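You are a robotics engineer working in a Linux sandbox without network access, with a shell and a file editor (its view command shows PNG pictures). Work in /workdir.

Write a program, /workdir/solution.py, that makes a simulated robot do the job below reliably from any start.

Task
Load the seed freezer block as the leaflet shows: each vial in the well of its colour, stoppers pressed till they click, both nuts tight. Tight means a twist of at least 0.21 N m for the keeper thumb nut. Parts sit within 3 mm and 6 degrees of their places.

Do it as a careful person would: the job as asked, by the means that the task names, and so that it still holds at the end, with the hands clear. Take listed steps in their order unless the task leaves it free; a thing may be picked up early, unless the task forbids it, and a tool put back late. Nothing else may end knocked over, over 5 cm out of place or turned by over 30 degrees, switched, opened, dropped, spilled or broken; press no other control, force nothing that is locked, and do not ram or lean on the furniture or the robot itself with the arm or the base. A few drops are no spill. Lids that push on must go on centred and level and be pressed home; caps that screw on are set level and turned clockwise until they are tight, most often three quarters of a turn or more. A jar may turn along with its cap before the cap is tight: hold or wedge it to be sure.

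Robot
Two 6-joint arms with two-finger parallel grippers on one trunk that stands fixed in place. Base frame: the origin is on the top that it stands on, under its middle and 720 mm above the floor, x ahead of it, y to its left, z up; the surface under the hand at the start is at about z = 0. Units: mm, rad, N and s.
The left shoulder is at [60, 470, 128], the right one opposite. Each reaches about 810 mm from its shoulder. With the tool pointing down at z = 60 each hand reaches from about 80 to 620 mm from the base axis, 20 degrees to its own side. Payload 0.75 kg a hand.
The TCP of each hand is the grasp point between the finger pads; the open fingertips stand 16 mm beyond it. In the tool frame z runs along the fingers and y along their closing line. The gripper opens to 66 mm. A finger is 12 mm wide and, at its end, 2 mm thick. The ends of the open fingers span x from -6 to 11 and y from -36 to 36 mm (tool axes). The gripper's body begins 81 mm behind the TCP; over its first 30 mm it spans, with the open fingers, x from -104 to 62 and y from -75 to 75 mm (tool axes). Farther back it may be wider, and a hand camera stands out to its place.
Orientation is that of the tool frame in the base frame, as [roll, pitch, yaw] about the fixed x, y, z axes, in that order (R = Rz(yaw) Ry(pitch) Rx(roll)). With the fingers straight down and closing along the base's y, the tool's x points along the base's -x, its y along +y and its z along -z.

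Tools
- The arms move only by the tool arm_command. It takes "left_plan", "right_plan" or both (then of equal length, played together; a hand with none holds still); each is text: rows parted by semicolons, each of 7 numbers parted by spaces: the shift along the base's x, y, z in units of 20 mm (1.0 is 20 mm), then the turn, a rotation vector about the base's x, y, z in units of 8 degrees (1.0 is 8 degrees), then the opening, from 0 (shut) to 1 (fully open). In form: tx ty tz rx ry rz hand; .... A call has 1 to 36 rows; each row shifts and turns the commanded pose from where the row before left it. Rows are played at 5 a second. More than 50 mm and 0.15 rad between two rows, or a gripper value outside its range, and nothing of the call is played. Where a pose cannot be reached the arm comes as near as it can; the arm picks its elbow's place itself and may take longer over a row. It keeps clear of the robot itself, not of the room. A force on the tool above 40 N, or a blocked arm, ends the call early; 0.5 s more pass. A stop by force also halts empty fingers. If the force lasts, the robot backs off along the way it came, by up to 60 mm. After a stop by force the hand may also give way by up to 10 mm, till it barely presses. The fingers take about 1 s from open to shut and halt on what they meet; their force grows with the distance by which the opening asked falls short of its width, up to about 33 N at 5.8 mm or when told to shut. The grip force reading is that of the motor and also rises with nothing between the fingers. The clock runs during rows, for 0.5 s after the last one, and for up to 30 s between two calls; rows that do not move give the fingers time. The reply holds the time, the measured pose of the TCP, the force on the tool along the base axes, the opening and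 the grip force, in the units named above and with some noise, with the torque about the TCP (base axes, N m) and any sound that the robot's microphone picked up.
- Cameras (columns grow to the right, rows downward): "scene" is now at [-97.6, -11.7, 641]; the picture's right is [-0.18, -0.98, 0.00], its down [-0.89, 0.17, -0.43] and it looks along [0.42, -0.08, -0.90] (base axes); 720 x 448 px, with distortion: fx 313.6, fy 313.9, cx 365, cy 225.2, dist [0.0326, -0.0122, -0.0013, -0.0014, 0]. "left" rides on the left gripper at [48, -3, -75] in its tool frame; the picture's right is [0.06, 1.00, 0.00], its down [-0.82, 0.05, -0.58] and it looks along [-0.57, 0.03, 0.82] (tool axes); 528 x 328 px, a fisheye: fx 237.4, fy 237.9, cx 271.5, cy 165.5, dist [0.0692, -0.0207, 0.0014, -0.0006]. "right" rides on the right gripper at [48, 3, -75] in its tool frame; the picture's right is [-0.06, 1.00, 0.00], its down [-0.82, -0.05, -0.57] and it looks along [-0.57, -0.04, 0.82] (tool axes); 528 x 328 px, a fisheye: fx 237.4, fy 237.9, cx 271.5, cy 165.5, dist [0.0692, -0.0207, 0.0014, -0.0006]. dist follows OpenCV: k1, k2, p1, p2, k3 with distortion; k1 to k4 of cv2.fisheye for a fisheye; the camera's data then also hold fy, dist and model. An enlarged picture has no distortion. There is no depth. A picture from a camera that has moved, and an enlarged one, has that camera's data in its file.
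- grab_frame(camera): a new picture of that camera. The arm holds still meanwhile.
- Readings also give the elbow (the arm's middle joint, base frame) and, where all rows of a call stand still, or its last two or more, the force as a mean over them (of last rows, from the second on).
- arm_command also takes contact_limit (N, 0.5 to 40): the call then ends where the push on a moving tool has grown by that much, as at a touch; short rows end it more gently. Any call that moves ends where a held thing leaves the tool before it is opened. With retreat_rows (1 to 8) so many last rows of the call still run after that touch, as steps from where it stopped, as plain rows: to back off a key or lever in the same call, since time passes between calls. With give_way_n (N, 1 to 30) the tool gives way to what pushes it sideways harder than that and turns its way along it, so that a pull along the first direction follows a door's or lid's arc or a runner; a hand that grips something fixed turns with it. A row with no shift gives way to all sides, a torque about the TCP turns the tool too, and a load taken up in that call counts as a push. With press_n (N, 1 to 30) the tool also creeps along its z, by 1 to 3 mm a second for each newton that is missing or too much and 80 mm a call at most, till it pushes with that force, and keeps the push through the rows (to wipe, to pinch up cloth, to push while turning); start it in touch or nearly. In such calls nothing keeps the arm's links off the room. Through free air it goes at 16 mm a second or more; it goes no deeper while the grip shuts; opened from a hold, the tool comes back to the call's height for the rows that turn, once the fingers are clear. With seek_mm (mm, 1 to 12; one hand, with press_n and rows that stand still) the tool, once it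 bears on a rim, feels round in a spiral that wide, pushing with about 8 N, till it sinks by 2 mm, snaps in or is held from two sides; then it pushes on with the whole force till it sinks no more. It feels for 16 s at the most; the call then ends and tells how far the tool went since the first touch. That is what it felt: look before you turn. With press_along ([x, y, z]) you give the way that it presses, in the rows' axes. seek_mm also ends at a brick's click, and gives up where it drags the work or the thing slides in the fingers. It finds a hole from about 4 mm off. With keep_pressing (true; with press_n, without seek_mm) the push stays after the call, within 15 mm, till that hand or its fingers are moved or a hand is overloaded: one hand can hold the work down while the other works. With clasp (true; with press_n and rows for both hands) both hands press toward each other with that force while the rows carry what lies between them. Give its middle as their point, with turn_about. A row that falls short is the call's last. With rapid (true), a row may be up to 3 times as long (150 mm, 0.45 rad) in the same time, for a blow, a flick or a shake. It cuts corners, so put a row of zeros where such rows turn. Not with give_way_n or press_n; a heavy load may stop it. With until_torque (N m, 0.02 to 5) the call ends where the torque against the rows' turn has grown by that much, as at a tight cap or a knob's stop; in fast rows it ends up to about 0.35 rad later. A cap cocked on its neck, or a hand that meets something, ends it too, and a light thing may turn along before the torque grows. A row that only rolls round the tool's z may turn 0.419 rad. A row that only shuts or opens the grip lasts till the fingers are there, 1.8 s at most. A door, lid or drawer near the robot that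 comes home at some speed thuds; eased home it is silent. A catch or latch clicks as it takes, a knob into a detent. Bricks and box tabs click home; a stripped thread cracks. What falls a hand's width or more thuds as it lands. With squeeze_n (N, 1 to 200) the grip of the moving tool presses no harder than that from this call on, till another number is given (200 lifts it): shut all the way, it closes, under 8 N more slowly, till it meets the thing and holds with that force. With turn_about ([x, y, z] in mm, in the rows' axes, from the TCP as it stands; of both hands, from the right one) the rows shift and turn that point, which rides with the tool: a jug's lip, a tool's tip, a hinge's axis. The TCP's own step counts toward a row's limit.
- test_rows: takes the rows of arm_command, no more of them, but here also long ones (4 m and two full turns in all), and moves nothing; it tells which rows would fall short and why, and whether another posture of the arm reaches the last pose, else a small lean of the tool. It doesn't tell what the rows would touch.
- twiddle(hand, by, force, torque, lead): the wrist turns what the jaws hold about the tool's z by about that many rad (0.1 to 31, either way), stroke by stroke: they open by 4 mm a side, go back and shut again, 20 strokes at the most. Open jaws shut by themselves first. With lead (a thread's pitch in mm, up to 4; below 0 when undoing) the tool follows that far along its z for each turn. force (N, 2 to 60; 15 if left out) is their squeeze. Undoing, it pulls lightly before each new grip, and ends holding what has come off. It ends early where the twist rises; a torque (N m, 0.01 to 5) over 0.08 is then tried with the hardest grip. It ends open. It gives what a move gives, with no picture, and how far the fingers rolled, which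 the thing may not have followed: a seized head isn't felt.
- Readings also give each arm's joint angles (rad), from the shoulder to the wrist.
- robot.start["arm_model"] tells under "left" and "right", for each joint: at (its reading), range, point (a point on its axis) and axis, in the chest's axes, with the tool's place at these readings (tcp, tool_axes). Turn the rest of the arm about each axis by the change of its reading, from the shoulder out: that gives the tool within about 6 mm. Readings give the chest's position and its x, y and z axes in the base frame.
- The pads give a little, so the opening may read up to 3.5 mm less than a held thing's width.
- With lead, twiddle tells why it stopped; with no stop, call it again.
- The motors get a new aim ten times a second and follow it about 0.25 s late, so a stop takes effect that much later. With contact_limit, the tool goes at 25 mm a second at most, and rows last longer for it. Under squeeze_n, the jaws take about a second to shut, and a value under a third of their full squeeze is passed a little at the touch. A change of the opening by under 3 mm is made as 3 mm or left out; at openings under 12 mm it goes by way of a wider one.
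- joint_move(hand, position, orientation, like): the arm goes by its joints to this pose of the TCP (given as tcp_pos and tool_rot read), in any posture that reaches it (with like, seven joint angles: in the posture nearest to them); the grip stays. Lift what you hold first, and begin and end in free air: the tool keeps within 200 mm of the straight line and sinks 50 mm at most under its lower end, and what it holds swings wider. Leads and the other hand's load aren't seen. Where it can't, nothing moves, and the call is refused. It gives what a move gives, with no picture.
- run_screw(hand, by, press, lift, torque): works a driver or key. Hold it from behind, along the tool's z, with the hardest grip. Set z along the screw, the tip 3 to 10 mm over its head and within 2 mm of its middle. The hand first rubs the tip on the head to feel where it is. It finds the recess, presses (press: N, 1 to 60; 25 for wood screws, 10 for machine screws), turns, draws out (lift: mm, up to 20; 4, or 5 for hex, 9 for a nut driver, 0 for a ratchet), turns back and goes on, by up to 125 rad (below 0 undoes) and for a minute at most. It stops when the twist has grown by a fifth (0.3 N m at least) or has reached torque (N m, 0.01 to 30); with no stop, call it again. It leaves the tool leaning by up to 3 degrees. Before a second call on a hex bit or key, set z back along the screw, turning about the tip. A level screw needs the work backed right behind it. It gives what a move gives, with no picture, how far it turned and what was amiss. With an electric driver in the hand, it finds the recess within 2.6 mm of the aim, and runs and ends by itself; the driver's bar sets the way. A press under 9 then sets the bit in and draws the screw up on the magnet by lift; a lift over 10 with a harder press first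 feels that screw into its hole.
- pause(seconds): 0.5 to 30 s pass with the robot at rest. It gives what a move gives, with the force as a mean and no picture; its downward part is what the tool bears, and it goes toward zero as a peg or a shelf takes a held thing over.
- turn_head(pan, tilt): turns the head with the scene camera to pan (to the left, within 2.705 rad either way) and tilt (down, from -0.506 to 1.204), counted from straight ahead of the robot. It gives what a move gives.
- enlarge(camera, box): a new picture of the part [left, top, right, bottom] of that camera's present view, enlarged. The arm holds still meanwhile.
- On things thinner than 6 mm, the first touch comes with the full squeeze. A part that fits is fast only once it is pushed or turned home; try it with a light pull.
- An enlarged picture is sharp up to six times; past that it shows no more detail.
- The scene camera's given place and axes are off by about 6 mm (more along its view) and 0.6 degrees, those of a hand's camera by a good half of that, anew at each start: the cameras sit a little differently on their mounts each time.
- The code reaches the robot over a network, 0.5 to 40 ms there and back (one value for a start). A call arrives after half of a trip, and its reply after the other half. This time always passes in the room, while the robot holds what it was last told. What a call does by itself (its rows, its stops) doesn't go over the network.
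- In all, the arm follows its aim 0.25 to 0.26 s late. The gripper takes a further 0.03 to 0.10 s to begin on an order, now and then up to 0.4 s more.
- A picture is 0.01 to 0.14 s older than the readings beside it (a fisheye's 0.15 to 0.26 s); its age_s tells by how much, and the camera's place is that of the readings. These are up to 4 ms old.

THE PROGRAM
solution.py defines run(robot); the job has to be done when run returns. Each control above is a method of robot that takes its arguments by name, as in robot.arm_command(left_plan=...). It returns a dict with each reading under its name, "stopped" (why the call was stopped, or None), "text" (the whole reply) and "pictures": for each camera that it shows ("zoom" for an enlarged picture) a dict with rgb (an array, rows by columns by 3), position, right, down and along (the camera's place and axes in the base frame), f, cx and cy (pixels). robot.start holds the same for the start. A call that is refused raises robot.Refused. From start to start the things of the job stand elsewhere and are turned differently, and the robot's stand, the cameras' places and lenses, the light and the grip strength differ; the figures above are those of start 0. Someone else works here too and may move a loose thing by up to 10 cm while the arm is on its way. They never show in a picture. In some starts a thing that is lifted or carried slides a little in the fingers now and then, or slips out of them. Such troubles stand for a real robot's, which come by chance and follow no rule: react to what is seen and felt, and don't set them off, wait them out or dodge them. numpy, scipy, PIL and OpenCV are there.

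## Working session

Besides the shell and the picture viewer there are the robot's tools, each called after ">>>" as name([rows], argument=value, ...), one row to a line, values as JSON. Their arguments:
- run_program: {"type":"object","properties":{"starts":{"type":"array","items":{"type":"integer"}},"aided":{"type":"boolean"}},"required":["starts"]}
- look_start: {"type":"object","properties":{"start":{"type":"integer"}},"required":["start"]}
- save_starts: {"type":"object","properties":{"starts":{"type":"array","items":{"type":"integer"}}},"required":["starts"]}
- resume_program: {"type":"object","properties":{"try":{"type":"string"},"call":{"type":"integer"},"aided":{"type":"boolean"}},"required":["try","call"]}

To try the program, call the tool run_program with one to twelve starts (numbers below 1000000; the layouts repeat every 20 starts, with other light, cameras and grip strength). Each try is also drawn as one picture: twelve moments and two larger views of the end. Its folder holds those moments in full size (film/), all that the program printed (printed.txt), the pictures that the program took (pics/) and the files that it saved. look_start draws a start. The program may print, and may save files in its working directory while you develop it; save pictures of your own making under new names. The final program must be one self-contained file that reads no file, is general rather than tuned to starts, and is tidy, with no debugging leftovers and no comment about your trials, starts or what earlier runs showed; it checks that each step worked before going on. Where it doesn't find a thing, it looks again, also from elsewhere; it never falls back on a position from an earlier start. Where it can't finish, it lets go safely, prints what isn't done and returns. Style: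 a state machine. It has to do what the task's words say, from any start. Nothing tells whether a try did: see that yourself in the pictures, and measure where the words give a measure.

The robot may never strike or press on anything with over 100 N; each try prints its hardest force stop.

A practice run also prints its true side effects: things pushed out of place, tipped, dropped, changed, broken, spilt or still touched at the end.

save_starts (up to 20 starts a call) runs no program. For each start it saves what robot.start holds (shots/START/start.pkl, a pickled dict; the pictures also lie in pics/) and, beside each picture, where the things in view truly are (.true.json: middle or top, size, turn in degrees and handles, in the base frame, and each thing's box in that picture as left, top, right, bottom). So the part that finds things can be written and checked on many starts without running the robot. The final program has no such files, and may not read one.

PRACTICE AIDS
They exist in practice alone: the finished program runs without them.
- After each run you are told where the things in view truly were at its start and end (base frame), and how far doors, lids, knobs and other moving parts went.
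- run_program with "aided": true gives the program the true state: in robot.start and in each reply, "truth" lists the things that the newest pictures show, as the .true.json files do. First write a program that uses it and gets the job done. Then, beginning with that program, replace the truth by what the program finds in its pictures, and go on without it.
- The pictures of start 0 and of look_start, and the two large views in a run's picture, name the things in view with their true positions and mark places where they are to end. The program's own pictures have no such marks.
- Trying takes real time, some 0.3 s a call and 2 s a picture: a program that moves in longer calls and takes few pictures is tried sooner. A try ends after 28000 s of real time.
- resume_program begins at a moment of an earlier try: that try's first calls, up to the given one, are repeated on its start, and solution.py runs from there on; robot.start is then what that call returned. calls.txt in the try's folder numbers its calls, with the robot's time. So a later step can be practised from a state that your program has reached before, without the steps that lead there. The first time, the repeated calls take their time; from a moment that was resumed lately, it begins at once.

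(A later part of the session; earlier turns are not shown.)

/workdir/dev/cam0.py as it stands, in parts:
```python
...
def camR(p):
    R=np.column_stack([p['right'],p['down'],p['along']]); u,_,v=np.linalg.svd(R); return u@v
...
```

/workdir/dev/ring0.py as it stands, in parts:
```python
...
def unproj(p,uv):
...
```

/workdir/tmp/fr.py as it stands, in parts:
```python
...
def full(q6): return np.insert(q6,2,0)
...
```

>>> run_program(starts=[2], aided=true)

```text
start 2: the program ran to its end; ended at 36 s after 25 calls; force stops 0; side effects: none; picture: runs/008_start2/film.png
truly, at the start (base frame, mm): seed freezer block middle [379.0, 124.0, 50.0], turned 174.0 degrees; seed vial middle [202.0, 287.0, 31.0], turned 97.0 degrees; seed vial middle [379.0, 1.0, 31.0], turned -102.0 degrees; seed vial middle [583.0, 108.0, 31.0], turned -102.0 degrees; seed vial middle [517.0, 451.0, 31.0], turned -82.0 degrees; seed vial middle [469.0, 243.0, 31.0], turned -81.0 degrees; seed vial middle [629.0, 314.0, 31.0], turned -49.0 degrees; seed vial middle [557.0, 293.0, 31.0], turned -78.0 degrees; silica gel cartridge middle [556.0, 397.0, 36.0], turned 8.0 degrees; keeper plate middle [485.0, -216.0, 12.0], turned 74.0 degrees; stopper middle [462.0, -29.0, 10.0], turned -164.0 degrees; stopper middle [225.0, 13.0, 10.0], turned -127.0 degrees; stopper middle [143.0, 66.0, 10.0], turned -156.0 degrees; stopper middle [368.0, -138.0, 10.0], turned 166.0 degrees; stopper middle [235.0, -102.0, 10.0], turned 72.0 degrees; stopper middle [309.0, -155.0, 10.0], turned 146.0 degrees
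truly, at the end (base frame, mm): seed freezer block middle [379.0, 124.0, 50.0], turned 174.0 degrees; seed vial middle [202.0, 287.0, 31.0], turned 97.0 degrees; seed vial middle [379.0, 1.0, 31.0], turned -102.0 degrees; seed vial middle [583.0, 108.0, 31.0], turned -102.0 degrees; seed vial middle [517.0, 451.0, 31.0], turned -82.0 degrees; seed vial middle [469.0, 243.0, 31.0], turned -81.0 degrees; seed vial middle [557.0, 293.0, 31.0], turned -78.0 degrees; silica gel cartridge middle [556.0, 397.0, 36.0], turned 8.0 degrees; keeper plate middle [485.0, -216.0, 12.0], turned 74.0 degrees; stopper middle [462.0, -29.0, 10.0], turned -164.0 degrees; stopper middle [225.0, 13.0, 10.0], turned -127.0 degrees; stopper middle [143.0, 66.0, 10.0], turned -156.0 degrees; stopper middle [368.0, -138.0, 10.0], turned 166.0 degrees; stopper middle [235.0, -102.0, 10.0], turned 72.0 degrees; stopper middle [309.0, -155.0, 10.0], turned 146.0 degrees; stopper middle [162.0, -133.0, 10.0], turned -69.0 degrees
[358.99 507.55   7.  ]
```

```bash
cd /workdir; python3 - <<'EOF'
import pickle,cv2,numpy as np
L=pickle.load(open('runs/008_start2/log.pkl','rb'))
ims=[l['pic']['rgb'][:,:,::-1] for l in L]
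cv2.imwrite('tmp/a.png',np.hstack([cv2.resize(i,(528,528)) for i in ims[:3]]))
g=lambda i:(255*(i/255.)**.55).astype(np.uint8)
cv2.imwrite('tmp/b.png',np.vstack([g(i) for i in ims[3:]]))
for l in L: print({k:(v if k!='rgb' else v.shape) for k,v in l['pic'].items() if k in('f','cx','cy','rgb')})
EOF
```

```text
{'f': 1537.0, 'cx': 274.2, 'cy': 327.4, 'rgb': (528, 528, 3)}
{'f': 758.2, 'cx': 261.8, 'cy': 413.4, 'rgb': (528, 528, 3)}
{'f': 1541.6, 'cx': 267.0, 'cy': 267.0, 'rgb': (528, 528, 3)}
{'f': 863.0, 'cx': 415.0, 'cy': 418.6, 'rgb': (450, 720, 3)}
{'f': 863.3, 'cx': 420.6, 'cy': 390.8, 'rgb': (450, 720, 3)}
{'f': 863.3, 'cx': 420.6, 'cy': 390.8, 'rgb': (450, 720, 3)}
```

View /workdir/tmp/a.png

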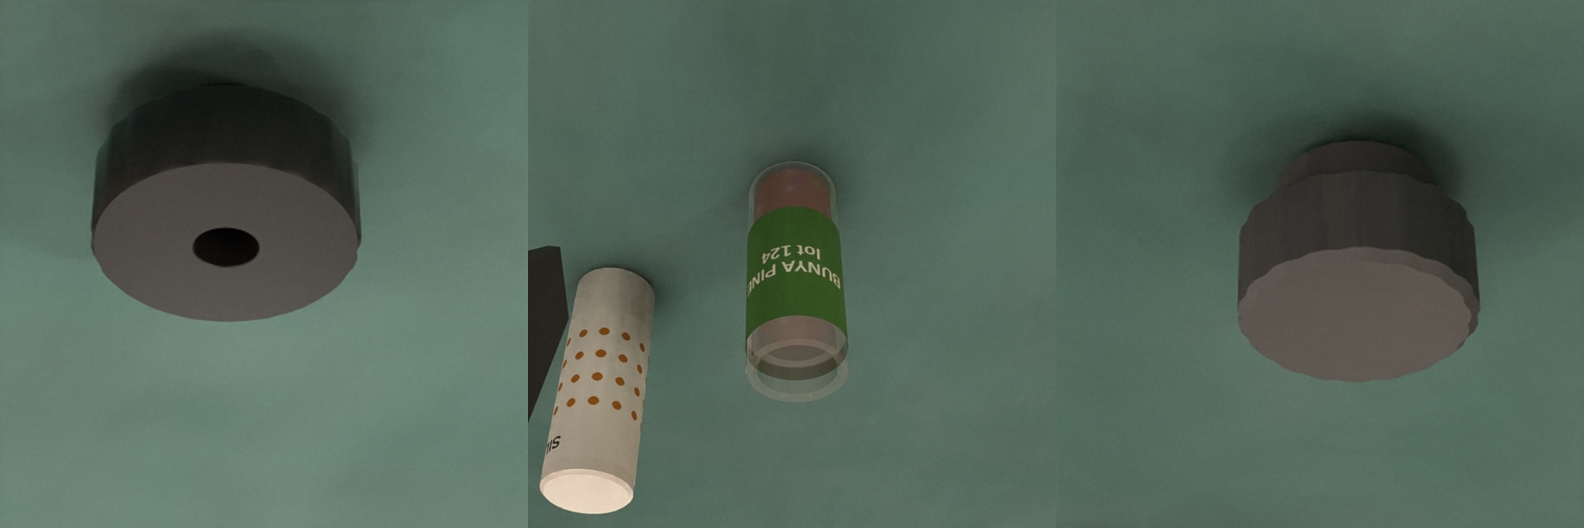

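View /workdir/tmp/b.png

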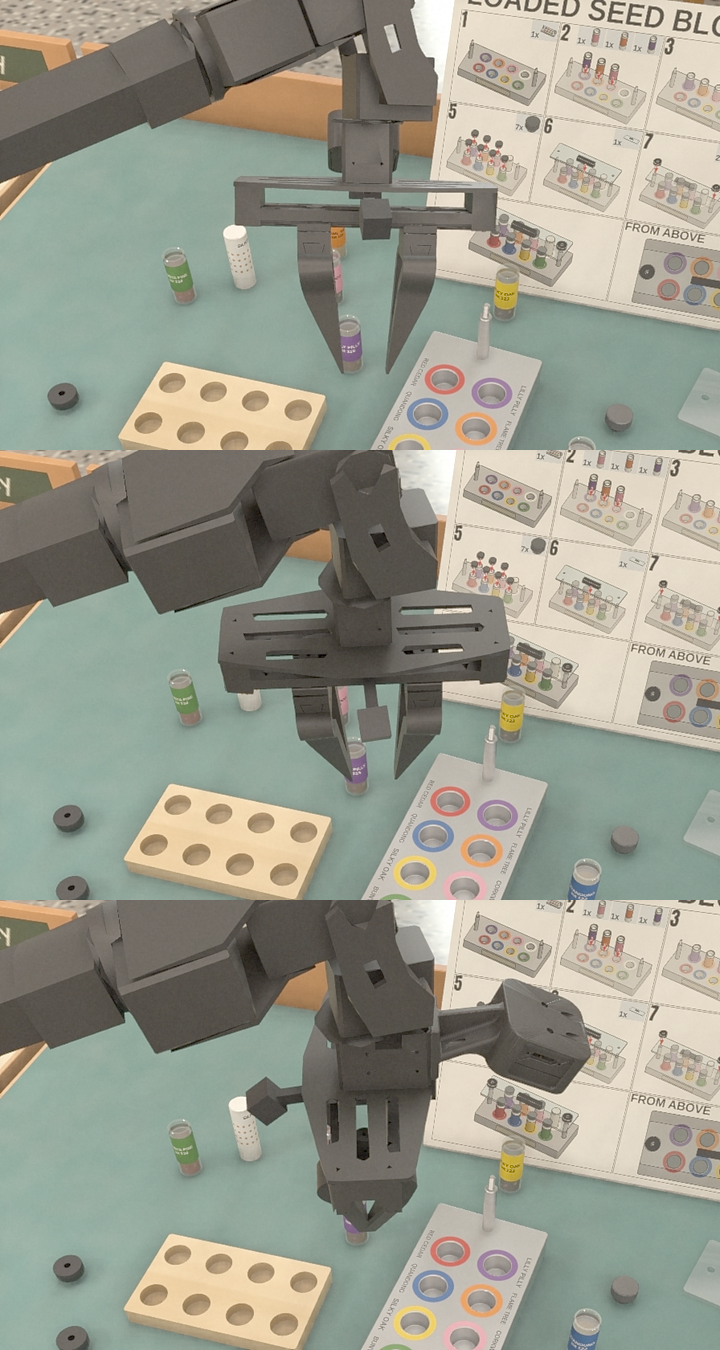

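```bash
cd /workdir; cat > tmp/meas.py <<'EOF'
import sys,json; sys.path.insert(0,'dev')
from ring0 import *
def onplane(p,uv,z,R=None,t=None):
    R=camR(p) if R is None else R; t=p['position'] if t is None else t
    d=unproj(p,np.array(uv,float))@R.T; return t+d*((z-t[2])/d[...,2])[...,None]
def circ(P):
    A=np.c_[2*P[:,:2],np.ones(len(P))]; x=np.linalg.lstsq(A,(P[:,:2]**2).sum(1),rcond=None)[0]; return x[:2],np.sqrt(x[2]+x[:2]@x[:2])
def zp(n):
    p=json.load(open(f'runs/003_start2/pics/{n:03d}_zoom.json')); p={k:np.array(v) if isinstance(v,list) else v for k,v in p.items()}; return p
L=pickle.load(open('runs/008_start2/log.pkl','rb'))
def height(p,c,r,uv):
    # height of the near side point of a circle radius r
    t=p['position']; d=unproj(p,np.array(uv,float))@camR(p).T
    D=np.linalg.norm(c-t[:2])-r; return t[2]+d[2]/np.hypot(d[0],d[1])*D
p=L[2]['pic']
pts=np.array([[1239,318],[1479,318],[1358,247],[1358,381]])-[1056,0]
for z in np.arange(19,30,2.):
    c,r=circ(onplane(p,pts,z)); print('stopper top z',z,c,r,'cap bottom',height(p,c,r,[302,170]),'plug',height(p,c,r*(1425-1278)/240*1.06,[302,140]),r*(1425-1278)/240*1.06)
p=L[0]['pic']; pts=np.array([[93,243],[358,243],[226,163],[226,321]])
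for z in np.arange(16,28,2.):
    c,r=circ(onplane(p,pts,z)); print('nut top z',z,c,r,'bottom',height(p,c,r,[226,85]))
p=zp(10); print('nut scene',circ(onplane(p,np.array([[204,125],[285,115],[250,93],[240,151]]),18)))
p=zp(11); print('stopper scene',circ(onplane(p,np.array([[283,355],[353,355],[320,323],[316,385]]),19)))
p=zp(8); print('plate',onplane(p,[[126,127],[603,325],[126,67],[71,167],[654,280],[621,403]],5),'handle',onplane(p,[[295,162],[447,220],[288,178],[440,238]],23))
p=L[1]['pic']; pts=np.array([[746,348],[848,348],[797,316],[797,380]])-[528,0]
for z in np.arange(50,62,2.):
    c,r=circ(onplane(p,pts,z)); print('label top z',z,c,r,'label bottom',height(p,c,r,[795-528,207]),'foot',height(p,c,r,[793-528,161]),'far rim',height(p,c,-r,[798-528,402]))
EOF
python3 tmp/meas.py; python3 - <<'EOF'
import pickle,cv2,numpy as np
L=pickle.load(open('/workdir/runs/008_start2/log.pkl','rb'))
g=lambda i:(255*np.clip(i/160.,0,1)**.7).astype(np.uint8)
a=L[1]['pic']['rgb'][140:420,170:370,::-1]; b=L[0]['pic']['rgb'][50:330,80:380,::-1]; c=L[2]['pic']['rgb'][120:400,160:440,::-1]
cv2.imwrite('/workdir/tmp/a.png',cv2.resize(np.hstack([g(a),g(b),g(c)]),None,fx=2,fy=2,interpolation=cv2.INTER_CUBIC))
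EOF
```

```text
stopper top z 19.0 [230.99  19.48] 12.808894023628097 cap bottom 9.15678070208169 plug 1.4033657563749813 8.316174444840543
stopper top z 21.0 [229.75  22.27] 12.52298121059933 cap bottom 11.376495418551514 plug 3.79614777074039 8.130545550981616
stopper top z 23.0 [228.51  25.06] 12.237068397569011 cap bottom 13.596210135020911 plug 6.188929785105785 7.944916657121681
stopper top z 25.0 [227.27  27.85] 11.95115558454099 cap bottom 15.81592485149207 plug 8.581711799472345 7.759287763263238
stopper top z 27.0 [226.03  30.64] 11.665242771516366 cap bottom 18.035639567965404 plug 10.974493813840184 7.5736588694070015
stopper top z 29.0 [224.79  33.43] 11.379329958489324 cap bottom 20.255354284437203 plug 13.367275828207127 7.388029975549194
nut top z 16.0 [345.13 503.79] 13.456628232817165 bottom 6.035990601221755
nut top z 18.0 [342.54 503.45] 13.177155164630253 bottom 8.242927452695184
nut top z 20.0 [339.95 503.1 ] 12.897682096451678 bottom 10.449864304177112
nut top z 22.0 [337.36 502.76] 12.61820902827046 bottom 12.656801155657192
nut top z 24.0 [334.77 502.42] 12.33873596010293 bottom 14.863738007149749
nut top z 26.0 [332.18 502.07] 12.05926289192832 bottom 17.07067485863641
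nut scene (array([354.19, 499.5 ]), np.float64(14.31510693647542))
stopper scene (array([243.09, -99.87]), np.float64(13.457491216494464))
plate [[ 528.55 -108.16    5.  ]
 [ 465.82 -324.88    5.  ]
 [ 569.76 -105.61    5.  ]
 [ 495.2   -83.86    5.  ]
 [ 498.84 -350.33    5.  ]
 [ 424.06 -328.2     5.  ]] handle [[ 510.84 -183.61   23.  ]
 [ 493.65 -251.71   23.  ]
 [ 499.83 -180.46   23.  ]
 [ 481.85 -248.08   23.  ]]
label top z 50.0 [522.05 454.76] 12.346806308746064 label bottom 12.342306375947487 foot -6.512741316121804 far rim 56.89070053404441
label top z 52.0 [519.62 454.74] 12.138421392153338 label bottom 14.977879264133946 foot -3.558939774902626 far rim 58.774401790848756
label top z 54.0 [517.2  454.71] 11.930036475541042 label bottom 17.61345215229423 foot -0.6051382337127791 far rim 60.658103047665335
label top z 56.0 [514.77 454.68] 11.72165155894786 label bottom 20.24902504047725 foot 2.3486633075025622 far rim 62.54180430446827
label top z 58.0 [512.35 454.66] 11.513266642349553 label bottom 22.884597928653307 foot 5.302464848710116 far rim 64.42550556127433
label top z 60.0 [509.92 454.63] 11.304881725738111 label bottom 25.520170816817682 foot 8.256266389904539 far rim 66.30920681809216
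```

View /workdir/tmp/a.png

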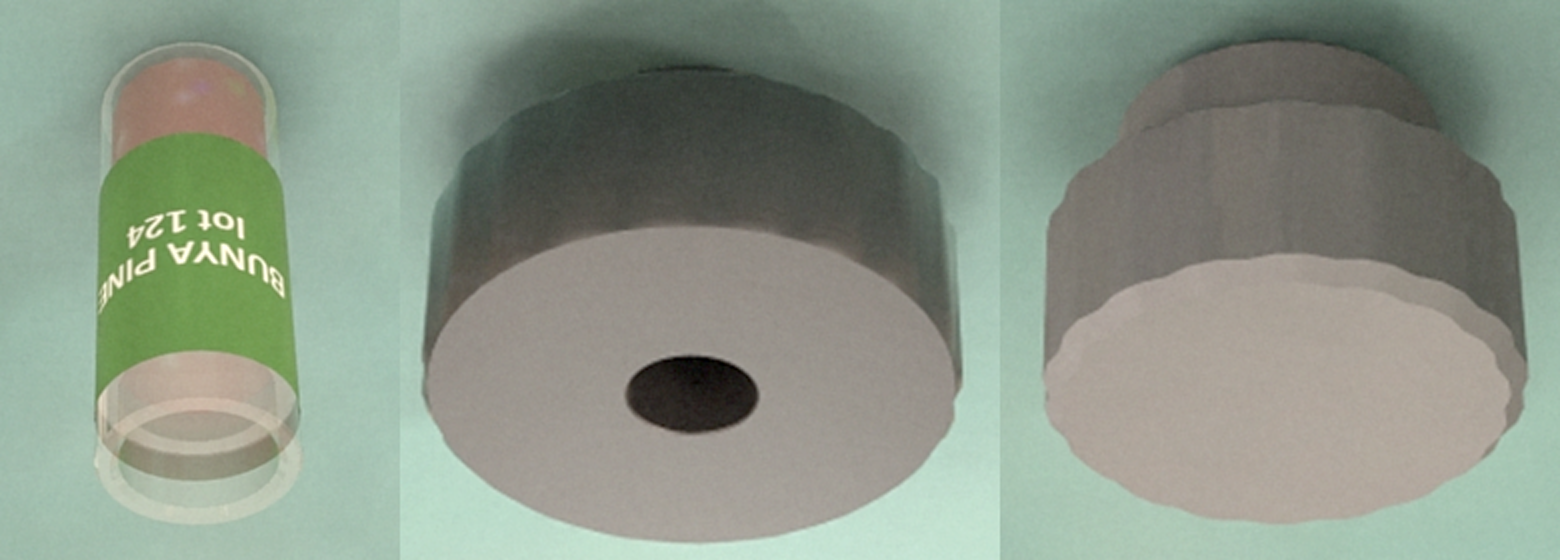

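```bash
cd /workdir; mkdir -p src
cat > src/00_head.py <<'EOF'
"""Loads the seed freezer block in the order of its leaflet.

The scene camera finds the things. Each arm calibrates itself on the coloured
rings of the block, and its hand camera then guides every grasp and every fit.
A state machine (class Job) moves one part at a time and checks it in place.

Units are mm, rad, N and s. A pose is a 4 x 4 matrix in the base frame.
"""
from dataclasses import dataclass, field

import cv2
import numpy as np
from scipy import ndimage
from scipy.spatial.transform import Rotation

# ---------------------------------------------------------------- the parts

BLOCK_HALF = np.array([127.0, 58.0])
BLOCK_TOP = 24.0
WELL_FLOOR = 6.0
RING_RADIUS = 19.5
WELLS = {"purple": (-69, 24), "orange": (-23, 24), "pink": (23, 24), "white": (69, 24),
         "red": (-69, -24), "blue": (-23, -24), "yellow": (23, -24), "green": (69, -24)}
PRINTED = {"purple": (100, 65, 120), "orange": (205, 105, 45), "pink": (200, 120, 135),
           "white": (205, 200, 185), "red": (165, 50, 45), "blue": (56, 84, 130),
           "yellow": (205, 165, 48), "green": (72, 115, 58)}
STUDS = ((-112.0, 0.0), (112.0, 0.0))
STUD_SHOULDER = 80.0
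STUD_TOP = 99.5
VIAL_HEIGHT = 62.0
LABEL_SPAN = (18.0, 54.0)
PLATE_HALF = np.array([127.0, 39.0])
PLATE_THICKNESS = 5.0
HANDLE_HALF = np.array([35.0, 7.0])
RACK_HALF = np.array([95.0, 50.0])
RACK_TOP = 20.0

# Round parts as stacks of cylinders: (radius, lower end, upper end).
SHAPES = {"vial": ((12.0, 0.0, VIAL_HEIGHT),),
          "cartridge": ((12.0, 0.0, 72.5),),
          "stopper": ((8.7, 0.0, 9.0), (12.8, 9.0, 19.0)),
          "nut": ((7.0, 0.0, 5.0), (14.0, 5.0, 15.0))}
HEIGHTS = {"plate": 23.0, **{kind: shape[-1][2] for kind, shape in SHAPES.items()}}

UP = np.array([0.0, 0.0, 1.0])


class Trouble(Exception):
    """A step went wrong in a way that a fresh look and a new attempt may mend."""


# ---------------------------------------------------------------- geometry

def turn(vector):
    """Rotation matrices from rotation vectors."""
    return Rotation.from_rotvec(vector).as_matrix()


def turn_vector(matrix):
    return Rotation.from_matrix(matrix).as_rotvec()


def about(axis, angle):
    """Rotation matrices about the x (0), y (1) or z (2) axis, for any array of angles."""
    angle = np.asarray(angle, float)
    i, j = (axis + 1) % 3, (axis + 2) % 3
    matrix = np.zeros(angle.shape + (3, 3))
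    matrix[..., axis, axis] = 1
    matrix[..., i, i] = matrix[..., j, j] = np.cos(angle)
    matrix[..., j, i] = np.sin(angle)
    matrix[..., i, j] = -np.sin(angle)
    return matrix


def pose(position=(0, 0, 0), rotation=np.eye(3)):
    position, rotation = np.asarray(position, float), np.asarray(rotation, float)
    matrix = np.zeros(np.broadcast_shapes(position.shape[:-1], rotation.shape[:-2]) + (4, 4))
    matrix[..., :3, :3] = rotation
    matrix[..., :3, 3] = position
    matrix[..., 3, 3] = 1
    return matrix


def flat_pose(x, y, yaw=0.0, z=0.0):
    return pose((x, y, z), about(2, yaw))


def small_pose(six):
    """The pose of a shift followed by a rotation vector."""
    return pose(six[..., :3], turn(six[..., 3:]))


def pose_vector(matrix):
    return np.concatenate([matrix[..., :3, 3], turn_vector(matrix[..., :3, :3])], -1)


def inverse(matrix):
    return np.linalg.inv(matrix)


def carry(matrix, points):
    """Points of a body in the frame that its pose is given in."""
    return np.asarray(points, float) @ np.swapaxes(matrix[..., :3, :3], -1, -2) + (
        matrix[..., None, :3, 3] if matrix.ndim > 2 else matrix[:3, 3])


def shifted(matrix, shift):
    return pose(matrix[..., :3, 3] + shift, matrix[..., :3, :3])


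def unit(vectors):
    return vectors / (np.linalg.norm(vectors, axis=-1, keepdims=True) + 1e-12)


def wrap(angle):
    return (angle + np.pi) % (2 * np.pi) - np.pi


def yaw_of(matrix):
    return np.arctan2(matrix[1, 0], matrix[0, 0])


def lean_of(matrix):
    """The angle between a body's axis and the vertical."""
    return np.arccos(np.clip(matrix[2, 2], -1, 1))


def tool_rotation(yaw, tilt):
    """Fingers down, then tilted about their closing line to point along the heading yaw."""
    return about(2, yaw) @ about(1, np.pi - np.asarray(tilt, float))


def line(start, end, step=10.0):
    """Poses along the straight way from one pose (left out) to another."""
    shift = end[:3, 3] - start[:3, 3]
    spin = turn_vector(end[:3, :3] @ start[:3, :3].T)
    count = max(1, int(np.ceil(max(np.linalg.norm(shift), 200 * np.linalg.norm(spin)) / step)))
    share = np.arange(1, count + 1)[:, None] / count
    return pose(start[:3, 3] + share * shift, turn(share * spin) @ start[:3, :3])


EOF
cat > src/10_kin.py <<'EOF'
# ---------------------------------------------------------------- kinematics

class Kinematics:
    """An arm with the joints waist, shoulder, elbow, forearm roll, wrist pitch and wrist roll.

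    The shoulder's angle counts from the vertical, and the elbow's from the stretched arm.
    """

    LOWEST = np.array([-2.2, -1.55, 0.45, -1.4, 0.3, -2.85])
    HIGHEST = np.array([2.2, 1.36, 2.8, 1.4, 2.12, 2.85])

    def __init__(self, model, chest):
        points = np.array(model["point"], float)
        self.shoulder = points[1] + [0, 0, chest[2]]
        self.upper = np.linalg.norm(points[3] - points[1])
        self.fore = np.linalg.norm(points[5] - points[3])
        self.hand = np.linalg.norm(np.array(model["tcp"]) - points[5])

    def links(self, q):
        """The places of the elbow and the wrist, and the pose of the tool."""
        a, b, c, d, e, f = np.moveaxis(np.asarray(q, float), -1, 0)
        waist = about(2, a)
        forearm = waist @ about(1, b + c)
        elbow = self.shoulder + self.upper * (waist @ about(1, b))[..., 2]
        wrist = elbow + self.fore * forearm[..., 2]
        tool = forearm @ about(2, d) @ about(1, e) @ about(2, f)
        return elbow, wrist, pose(wrist + self.hand * tool[..., 2], tool)

    def tool(self, q):
        return self.links(q)[2]

    def joints(self, tool):
        """Joint angles for tool poses; a pose too far away gives a stretched elbow."""
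        rotation = tool[..., :3, :3]
        x, y, z = np.moveaxis(tool[..., :3, 3] - self.hand * rotation[..., 2] - self.shoulder, -1, 0)
        a, out = np.arctan2(y, x), np.hypot(x, y)
        bend = (out ** 2 + z ** 2 - self.upper ** 2 - self.fore ** 2) / (2 * self.upper * self.fore)
        c = np.arccos(np.clip(bend, -1, 1))
        b = np.arctan2(out, z) - np.arctan2(self.fore * np.sin(c), self.upper + self.fore * np.cos(c))
        rest = np.swapaxes(about(2, a) @ about(1, b + c), -1, -2) @ rotation
        return np.stack([a, b, c, np.arctan2(rest[..., 1, 2], rest[..., 0, 2]),
                         np.arccos(np.clip(rest[..., 2, 2], -1, 1)),
                         np.arctan2(rest[..., 2, 1], -rest[..., 2, 0])], -1)

    def slack(self, q):
        """How far the joints are from the ends of their working range."""
        return np.minimum(q - self.LOWEST, self.HIGHEST - q).min(-1)

    def axes(self, q):
        """The direction of each joint's axis and a point on it."""
        q = np.asarray(q, float)
        elbow, wrist, tool = self.links(q)
        waist = about(2, q[..., 0])
        forearm = waist @ about(1, q[..., 1] + q[..., 2])
        shoulder = np.broadcast_to(self.shoulder, wrist.shape)
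        directions = [waist[..., 2], waist[..., 1], waist[..., 1], forearm[..., 2],
                      (forearm @ about(2, q[..., 3]))[..., 1], tool[..., :3, 2]]
        return np.stack(directions, -2), np.stack([shoulder, shoulder, elbow, wrist, wrist, wrist], -2)

    def torques(self, q, point, force):
        """The joint torques (N m) of a force at a point of the tool."""
        directions, points = self.axes(q)
        return (np.cross(point[..., None, :] - points, force) * directions).sum(-1) / 1000

    def weight_torques(self, q):
        elbow, wrist, tool = self.links(q)
        hand = tool[..., :3, 3] + tool[..., :3, :3] @ np.array([-15.0, 0.0, -110.0])
        return (self.torques(q, hand, -9 * UP)
                + self.torques(q, (elbow + wrist) / 2, -9 * UP) * [0, 1, 1, 0, 0, 0]
                + self.torques(q, (elbow + self.shoulder) / 2, -8 * UP) * [0, 1, 0, 0, 0, 0])


EOF
cat > src/20_view.py <<'EOF'
# ---------------------------------------------------------------- pictures

def camera_pose(picture):
    axes = np.column_stack([picture["right"], picture["down"], picture["along"]])
    u, _, v = np.linalg.svd(axes)
    return pose(picture["position"], u @ v)


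def lens_pixels(picture, local):
    """Where points, given in a camera's axes, lie in its whole (not enlarged) picture."""
    x, y, z = np.moveaxis(np.asarray(local, float), -1, 0)
    k, side = picture["dist"], np.hypot(x, y) + 1e-9
    if picture["model"] == "fisheye":
        angle = np.arctan2(side, z)
        scale = angle * (1 + k[0] * angle ** 2 + k[1] * angle ** 4) / side
    else:
        slope = np.minimum(side / np.maximum(z, 1e-3), 1.6)
        scale = slope * (1 + k[0] * slope ** 2 + k[1] * slope ** 4) / side
    return np.stack([picture["cx"] + picture["f"] * scale * x, picture["cy"] + picture["fy"] * scale * y], -1)


def box_around(picture, local, margin=4):
    """The part of a camera's picture that holds some points, for an enlargement."""
    pixels = lens_pixels(picture, local)
    size = np.array(picture["rgb"].shape[1::-1])
    low = np.clip(pixels.min(0) - margin, 0, size - 60)
    high = np.clip(pixels.max(0) + margin, low + 60, size)
    return [int(v) for v in (*low, *high)]


def sample(image, pixels):
    shape = pixels.shape[:-1]
    if not pixels.size:
        return np.zeros(shape + image.shape[2:], image.dtype)
    grid = pixels.reshape(-1, shape[-1], 2).astype(np.float32)
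    values = cv2.remap(image, grid[..., 0], grid[..., 1], cv2.INTER_LINEAR, borderMode=cv2.BORDER_REPLICATE)
    return values.reshape(shape + image.shape[2:])


def chroma(rgb):
    """Colour without brightness: the logarithms of red and of blue against green."""
    logs = np.log(np.asarray(rgb, np.float32) + 8)
    return np.stack([logs[..., 0] - logs[..., 1], logs[..., 2] - logs[..., 1]], -1)


class View:
    """An enlarged picture, which has no distortion, and the pose of its camera."""

    def __init__(self, picture, camera):
        self.rgb = cv2.GaussianBlur(picture["rgb"].astype(np.float32), (0, 0), 0.8)
        self.f, self.centre = picture["f"], np.array([picture["cx"], picture["cy"]]) - 0.5
        self.size = np.array(self.rgb.shape[1::-1])
        self.camera = camera
        self.covered = np.zeros(self.rgb.shape[:2], np.uint8)

    @property
    def eye(self):
        return self.camera[:3, 3]

    def local(self, points):
        return (np.asarray(points, float) - self.eye) @ self.camera[:3, :3]

    def pixels(self, points):
        local = self.local(points)
        return self.centre + self.f * local[..., :2] / np.maximum(local[..., 2:], 1.0)

    def inside(self, pixels, margin=3):
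        return ((pixels > margin) & (pixels < self.size - 1 - margin)).all(-1)

    def colours(self, points):
        return sample(self.rgb, self.pixels(points))

    def outline(self, hulls, grow=0):
        """A mask of convex bodies, each given by points of its hull."""
        mask = np.zeros_like(self.covered)
        for hull in hulls:
            if (self.local(hull)[:, 2] > 3).all():
                pixels = np.clip(self.pixels(hull), -20000, 20000)
                cv2.fillConvexPoly(mask, cv2.convexHull(pixels.round().astype(np.int32)), 1)
        return cv2.dilate(mask, np.ones((2 * grow + 1,) * 2, np.uint8)) if grow else mask

    def shows(self, pixels, covered):
        column, row = np.moveaxis(np.clip(pixels.round(), 0, self.size - 1).astype(int), -1, 0)
        return self.inside(pixels) & (covered[row, column] == 0)


EOF
cat > src/30_edges.py <<'EOF'
# ---------------------------------------------------------------- fitting outlines to pictures
#
# An outline is an array of edge points, one a row: place (3), direction along the edge (3)
# and the colour step to expect across it (3, all zero where any step will do). The step is
# counted from the right of the edge's direction to its left, as the camera sees it.

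def edges(points, tangents, step=(0, 0, 0)):
    points = np.asarray(points, float)
    return np.hstack([points, np.broadcast_to(tangents, points.shape), np.broadcast_to(step, points.shape)])


def circle_points(radius, z, count=48, centre=(0, 0)):
    angles = np.linspace(0, 2 * np.pi, count, endpoint=False)
    return np.column_stack([centre[0] + radius * np.cos(angles), centre[1] + radius * np.sin(angles),
                            np.full(count, float(z))])


def circle_edges(radius, z, count=48, centre=(0, 0), step=(0, 0, 0)):
    """A level circle; the step leads from its outside to its inside."""
    return edges(circle_points(radius, z, count, centre), np.cross(UP, circle_points(1, 0, count)), step)


def straight_edges(start, end, count, step=(0, 0, 0)):
    start, end = np.asarray(start, float), np.asarray(end, float)
    return edges(start + np.linspace(0.06, 0.94, count)[:, None] * (end - start), unit(end - start), step)


def near_arc(radius, z, eye, step=(0, 0, 0), count=64):
    """The part of a cylinder's girth that faces the eye."""
    arc = circle_edges(radius, z, count, step=step)
    return arc[arc[:, :2] @ eye[:2] > radius * (radius + 0.12 * np.linalg.norm(eye[:2]))]


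def flanks(radius, low, high, eye, count, step=(0, 0, 0)):
    """The two sides of a cylinder as the eye sees them; the step leads into the cylinder."""
    spread = np.arccos(min(1.0, radius / (np.linalg.norm(eye[:2]) + 1e-9)))
    bearing = np.arctan2(eye[1], eye[0])
    right, left = (radius * np.array([np.cos(bearing + s), np.sin(bearing + s)]) for s in (spread, -spread))
    return np.vstack([straight_edges([*right, low], [*right, high], count, step),
                      straight_edges([*left, high], [*left, low], count, step)])


def colour_step(name):
    """The direction in which the colour changes from something grey to a printed colour."""
    colour = np.array(PRINTED[name], float)
    return unit(colour - colour.mean())


def block_outline(eye):
    rings = [circle_edges(RING_RADIUS, BLOCK_TOP, 48, centre, colour_step(name) if name != "white" else (0, 0, 0))
             for name, centre in WELLS.items()]
    return np.vstack(rings)


def vial_outline(eye):
    low, high = LABEL_SPAN
    return np.vstack([near_arc(12.1, low, eye), circle_edges(12.1, high, 48), flanks(12.1, low, high, eye, 20)])


def cartridge_outline(eye):
    top = HEIGHTS["cartridge"]
    return np.vstack([near_arc(12, 0.5, eye), circle_edges(12, top - 1, 48), flanks(12, 2, top - 2, eye, 28)])


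def stopper_outline(eye):
    radius, low, high = SHAPES["stopper"][1]
    return np.vstack([circle_edges(radius, high - 0.4, 80), near_arc(radius, low, eye, count=80),
                      flanks(radius, low, high - 1, eye, 5)])


def nut_outline(eye):
    radius, low, high = SHAPES["nut"][1]
    return np.vstack([circle_edges(radius - 0.2, high, 72), near_arc(radius, low, eye, count=72),
                      circle_edges(3.5, high, 28, step=-unit(np.ones(3))), flanks(radius, low, high, eye, 5)])


def box_corners(half, z):
    return np.array([[half[0], half[1], z], [-half[0], half[1], z], [-half[0], -half[1], z], [half[0], -half[1], z]])


def box_hull(half, low, high):
    return np.vstack([box_corners(half, low), box_corners(half, high)])


def box_outline(half, low, high, eye, spacing, step=(0, 0, 0)):
    """The silhouette's level edges of a box seen from above; the step leads into the box."""
    top, parts = box_corners(half, high), []
    for start, end in zip(top, np.roll(top, -1, 0)):
        faces_eye = np.cross(end - start, UP) @ (eye - start) > 0
        drop = (high - low) * faces_eye * UP
        parts.append(straight_edges(start - drop, end - drop, int(np.linalg.norm(end - start) / spacing) + 2, step))
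    return np.vstack(parts)


def plate_outline(eye):
    darker = -unit(np.ones(3))
    handle = box_outline(HANDLE_HALF, PLATE_THICKNESS, HEIGHTS["plate"], eye, 2.0, darker)
    holes = [circle_edges(3.75, PLATE_THICKNESS, 16, centre) for centre in STUDS]
    return np.vstack([box_outline(PLATE_HALF, PLATE_THICKNESS, PLATE_THICKNESS, eye, 4.0), handle, *holes])


OUTLINES = {"vial": vial_outline, "cartridge": cartridge_outline, "stopper": stopper_outline,
            "nut": nut_outline, "plate": plate_outline}


def hulls_of(kind, where):
    """Convex bodies that a part is made of."""
    if kind == "plate":
        return [carry(where, box_hull(HANDLE_HALF, PLATE_THICKNESS, HEIGHTS["plate"]))]
    return [carry(where, np.vstack([circle_points(radius, low, 16), circle_points(radius, high, 16)]))
            for radius, low, high in SHAPES[kind]]


@dataclass
class Fit:
    """The pose of a body as a picture shows it."""
    pose: np.ndarray
    information: np.ndarray     # of a small pose in the body's axes, from the picture alone
    share: float                # of the edge points in sight, those that were found
    count: int


def outline_in_view(view, outline, where):
    """An outline's points at a pose: the rows, their pixels and the normals (to the left) there."""
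    rows = outline(carry(inverse(where), view.eye))
    pixels = view.pixels(carry(where, rows[:, :3]))
    along = unit(view.pixels(carry(where, rows[:, :3] + 0.1 * rows[:, 3:6])) - pixels)
    return rows, pixels, np.column_stack([along[:, 1], -along[:, 0]])


def step_strength(before, after, expected):
    """How strongly the colour changes, against the brightness, and in the expected way if given."""
    change = (after - before) / (0.5 * (before + after).mean(-1, keepdims=True) + 25)
    signed = (change * expected).sum(-1)
    return np.where(np.abs(expected).sum(-1) > 0, 1.3 * signed, np.linalg.norm(change, axis=-1))


def search_outline(view, outline, where, shifts, covered, blur):
    """The best of some shifts (base axes) of a body, by the edges under its outline."""
    rows, pixels, normals = outline_in_view(view, outline, where)
    keep = slice(None, None, max(1, len(rows) // 120))
    rows, normals = rows[keep], normals[keep]
    pixels = view.pixels(carry(where, rows[:, :3]) + shifts[:, None])
    image = cv2.GaussianBlur(view.rgb, (0, 0), max(0.5, 0.6 * blur))
    gap = max(1.5, blur) * normals
    strength = step_strength(sample(image, pixels - gap), sample(image, pixels + gap), rows[:, 6:])
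    shown = view.shows(pixels, covered)
    scores = (np.clip(strength, -0.05, 0.3) * shown).sum(1) / (shown.sum(1) + 0.15 * len(rows))
    return shifted(where, shifts[scores.argmax()])


def find_edges(view, pixels, normals, expected, reach):
    """For each edge point, how far along its normal the picture has an edge, and how clear it is."""
    offsets = np.arange(-np.ceil(reach) - 2, np.ceil(reach) + 2.1, 0.5)
    spots = pixels[:, None] + offsets[:, None] * normals[:, None]
    along = 1.2 * normals[:, None, ::-1] * [1, -1]
    profile = sum(sample(view.rgb, spots + k * along) for k in (-1, 0, 1)) / 3
    level = profile.mean(-1, keepdims=True).mean(1, keepdims=True) + 25
    change = (profile[:, 4:] - profile[:, :-4]) / level
    strength = np.where(np.abs(expected).sum(-1)[:, None] > 0, 1.3 * (change * expected[:, None]).sum(-1),
                        np.linalg.norm(change, axis=-1))
    offsets = offsets[2:-2]
    peak = (strength[:, 1:-1] >= strength[:, :-2]) & (strength[:, 1:-1] > strength[:, 2:])
    merit = np.sqrt(np.maximum(strength[:, 1:-1], 0)) * peak * np.exp(-0.5 * (offsets[1:-1] / reach) ** 2)
    best, every = merit.argmax(1) + 1, np.arange(len(pixels))
    left, top, right = (strength[every, best + k] for k in (-1, 0, 1))
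    finer = np.clip(0.5 * (left - right) / np.minimum(left - 2 * top + right, -1e-6), -0.5, 0.5)
    return offsets[best] + 0.5 * finer, top * peak[every, best - 1]


def fit_outline(view, outline, where, spread, covered, reach, faintest=0.035):
    """Refines a body's pose. The spread is its uncertainty beforehand (shift and turn, body axes)."""
    prior, first = np.diag(1 / np.asarray(spread, float) ** 2), where
    fit = Fit(where, np.zeros((6, 6)), 0.0, 0)
    for span in np.maximum(reach * np.array([1, 0.7, 0.45, 0.3, 0.2, 0, 0]), 1.5):
        rows, pixels, normals = outline_in_view(view, outline, where)
        shown = view.shows(pixels, covered)
        if shown.sum() < 12:
            return Fit(where, np.zeros((6, 6)), 0.0, 0)
        rows, pixels, normals = rows[shown], pixels[shown], normals[shown]
        offsets, strength = find_edges(view, pixels, normals, rows[:, 6:], span)
        nudges = small_pose(np.diag([0.1, 0.1, 0.1, 1e-3, 1e-3, 1e-3]))
        moved = view.pixels(carry(where @ nudges, rows[:, :3])) - pixels
        slopes = (moved * normals).sum(-1).T / [0.1, 0.1, 0.1, 1e-3, 1e-3, 1e-3]
        noise = max(0.5, 0.3 * span)
        away, change = pose_vector(inverse(first) @ where), np.zeros(6)
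        for _ in range(5):
            misses = offsets - slopes @ change
            weights = (strength > faintest) / (1 + (misses / noise) ** 2) / (2.5 * noise) ** 2
            information = slopes.T @ (weights[:, None] * slopes)
            change = np.linalg.solve(information + prior, slopes.T @ (weights * offsets) - prior @ away)
        where = where @ small_pose(change)
        scale = view.f / np.linalg.norm(where[:3, 3] - view.eye)
        found = (strength > faintest) & (np.abs(misses) < max(1.0, 0.35 * scale))
        fit = Fit(where, information, found.mean(), int(found.sum()))
    return fit


def shift_grid(reach, step, axes):
    """A round grid of shifts in the plane of two directions."""
    ticks = np.arange(-np.floor(reach / step), np.floor(reach / step) + 1) * step
    grid = np.stack(np.meshgrid(ticks, ticks), -1).reshape(-1, 2)
    return grid[np.linalg.norm(grid, axis=1) <= reach] @ np.asarray(axes, float)


def locate(view, outline, where, reach, spread, covered, axes=np.eye(3)[:2]):
    """Finds a body up to reach from where it is expected, and fits it there."""
    scale = view.f / np.linalg.norm(where[:3, 3] - view.eye)
    step = max(0.7, reach / 14)
    where = search_outline(view, outline, where, shift_grid(reach, step, axes), covered, 0.8 * step * scale)
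    return fit_outline(view, outline, where, spread, covered, max(3.0, 1.6 * step * scale))


EOF
cat > tmp/t1.py <<'EOF'
import sys,pickle,glob,time
for f in sorted(glob.glob('src/[0-3]*.py')): exec(open(f).read())
np.set_printoptions(precision=2,suppress=True,linewidth=170)
for s in (13,17):
    st=pickle.load(open(f'runs/005_start{s}/start.pkl','rb'))
    L=pickle.load(open(f'runs/005_start{s}/log.pkl','rb'))
    blk=[t for t in L[0]['truth'] if 'block' in t['name']][0]
    B=flat_pose(*blk['centre'][:2],np.radians(blk['yaw']))
    for h in ('left','right'):
        K=Kinematics(st['arm_model'][h],st['chest position']); print(K.shoulder,K.upper,K.fore,K.hand)
        M=[]
        for l in L:
            if l['cam']!=h: continue
            T=pose(l['read'][h+'_tcp_pos'],Rotation.from_euler('xyz',l['read'][h+'_tool_rot']).as_matrix())
            M.append(pose_vector(inverse(T)@camera_pose(l['pic'])))
            if l['tag']!='zoom' or s==17: continue
            v=View(l['pic'],camera_pose(l['pic'])); t0=time.time()
            f=locate(v,block_outline,B,30,[10,10,10,.07,.07,.07],v.covered)
            f=fit_outline(v,block_outline,f.pose,[10,10,10,.07,.07,.07],v.covered,4)
            print(K.joints(T)-np.delete(l['read'][h+'_joint angles'],2)*([-1,1,1,1,1,1] if h=='left' else [1,1,1,-1,1,-1]),pose_vector(inverse(B)@f.pose)*[1,1,1,57,57,57],'%.2f'%f.share,f.count,np.sqrt(np.diag(np.linalg.inv(f.information)))*[1,1,1,57,57,57],'%.2f'%(time.time()-t0))
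        print(np.mean(M,0).round(4).tolist(),np.std(M,0)*[1,1,1,1e3,1e3,1e3])
EOF
python3 tmp/t1.py
```

```text
[ 60. 470. 128.] 305.91230769617624 300.0590941797965 199.80865847104826
[ 0.    0.2  -0.2  -0.06 -0.   -0.14] [-7.44  2.09  4.02  0.43  2.06 -0.77] 0.81 311 [0.34 0.19 0.39 0.27 0.16 0.08] 0.05
[-0.    0.2  -0.2   0.19 -0.    0.42] [-8.71  6.27  8.17  0.92  1.89 -0.49] 1.00 384 [0.15 0.16 0.25 0.23 0.15 0.07] 0.04
[ 0.    0.2  -0.2   0.2   0.    3.43] [-9.84  5.96  7.41  0.76  2.32 -0.11] 0.99 382 [0.11 0.15 0.26 0.33 0.21 0.07] 0.04
[-0.    0.2  -0.2   0.11 -0.    3.82] [-7.65  6.59  8.68  0.8   2.43 -0.11] 0.94 362 [0.07 0.13 0.17 0.25 0.18 0.07] 0.04
[ 0.    0.2  -0.19 -0.21 -0.    0.36] [-9.72  2.78  4.11  0.49  2.01 -0.53] 1.00 384 [0.22 0.11 0.27 0.22 0.14 0.07] 0.04
[ 0.    0.2  -0.2  -0.11  0.    0.42] [-9.01  4.79  8.29  0.47  2.52 -0.32] 1.00 384 [0.09 0.11 0.18 0.28 0.15 0.05] 0.04
[47.5661, -3.3289, -74.7022, -0.4907, -0.4619, 1.4589] [0.69 0.67 0.16 1.18 0.97 0.67]
[  60. -470.  128.] 305.855456057269 300.016932855464 199.71935309328435
[ 0.    0.2  -0.2   0.23  0.    2.21] [-3.93  4.3   8.5   0.31  1.06 -1.97] 0.84 323 [0.11 0.2  0.29 0.34 0.3  0.11] 0.04
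[-0.    0.2  -0.2  -0.19 -0.   -0.07] [-4.11  4.89  7.7   0.18  0.86 -1.93] 1.00 344 [0.15 0.13 0.22 0.23 0.17 0.07] 0.04
[ 0.    0.19 -0.2   0.17 -0.    0.21] [-5.15  5.95  9.   -0.12  0.72 -2.57] 0.88 338 [0.19 0.16 0.31 0.34 0.19 0.07] 0.04
[-0.    0.2  -0.2  -0.32  0.    3.88] [ 2.52 -2.24  8.04 -0.23  0.4  -2.03] 0.97 372 [0.1  0.18 0.25 0.26 0.19 0.08] 0.04
[-0.    0.2  -0.2   0.06  0.    3.84] [-3.59 -1.32  8.3  -0.29  1.17 -2.41] 0.88 338 [0.11 0.19 0.25 0.47 0.28 0.06] 0.04
[ 0.    0.2  -0.2   0.28  0.   -1.22] [-7.61  1.24 11.57 -1.01  1.23 -2.62] 1.00 378 [0.13 0.09 0.17 0.19 0.11 0.05] 0.04
[47.4614, 3.3137, -75.0838, -0.4685, -0.4978, 1.5738] [0.64 0.59 0.18 0.77 0.88 0.57]
[ 60.  470.  128.2] 305.87879952687143 299.96084744512905 199.81146113273883
[47.9068, -3.3146, -74.636, -0.4902, -0.4618, 1.4587] [0.57 0.49 0.16 0.82 0.81 0.6 ]
[  60.  -470.   128.2] 305.8834255071693 299.9309420516663 199.71815140342153
[47.4264, 2.9103, -74.9414, -0.4689, -0.4971, 1.5739] [0.32 0.53 0.29 1.13 0.71 0.64]
```

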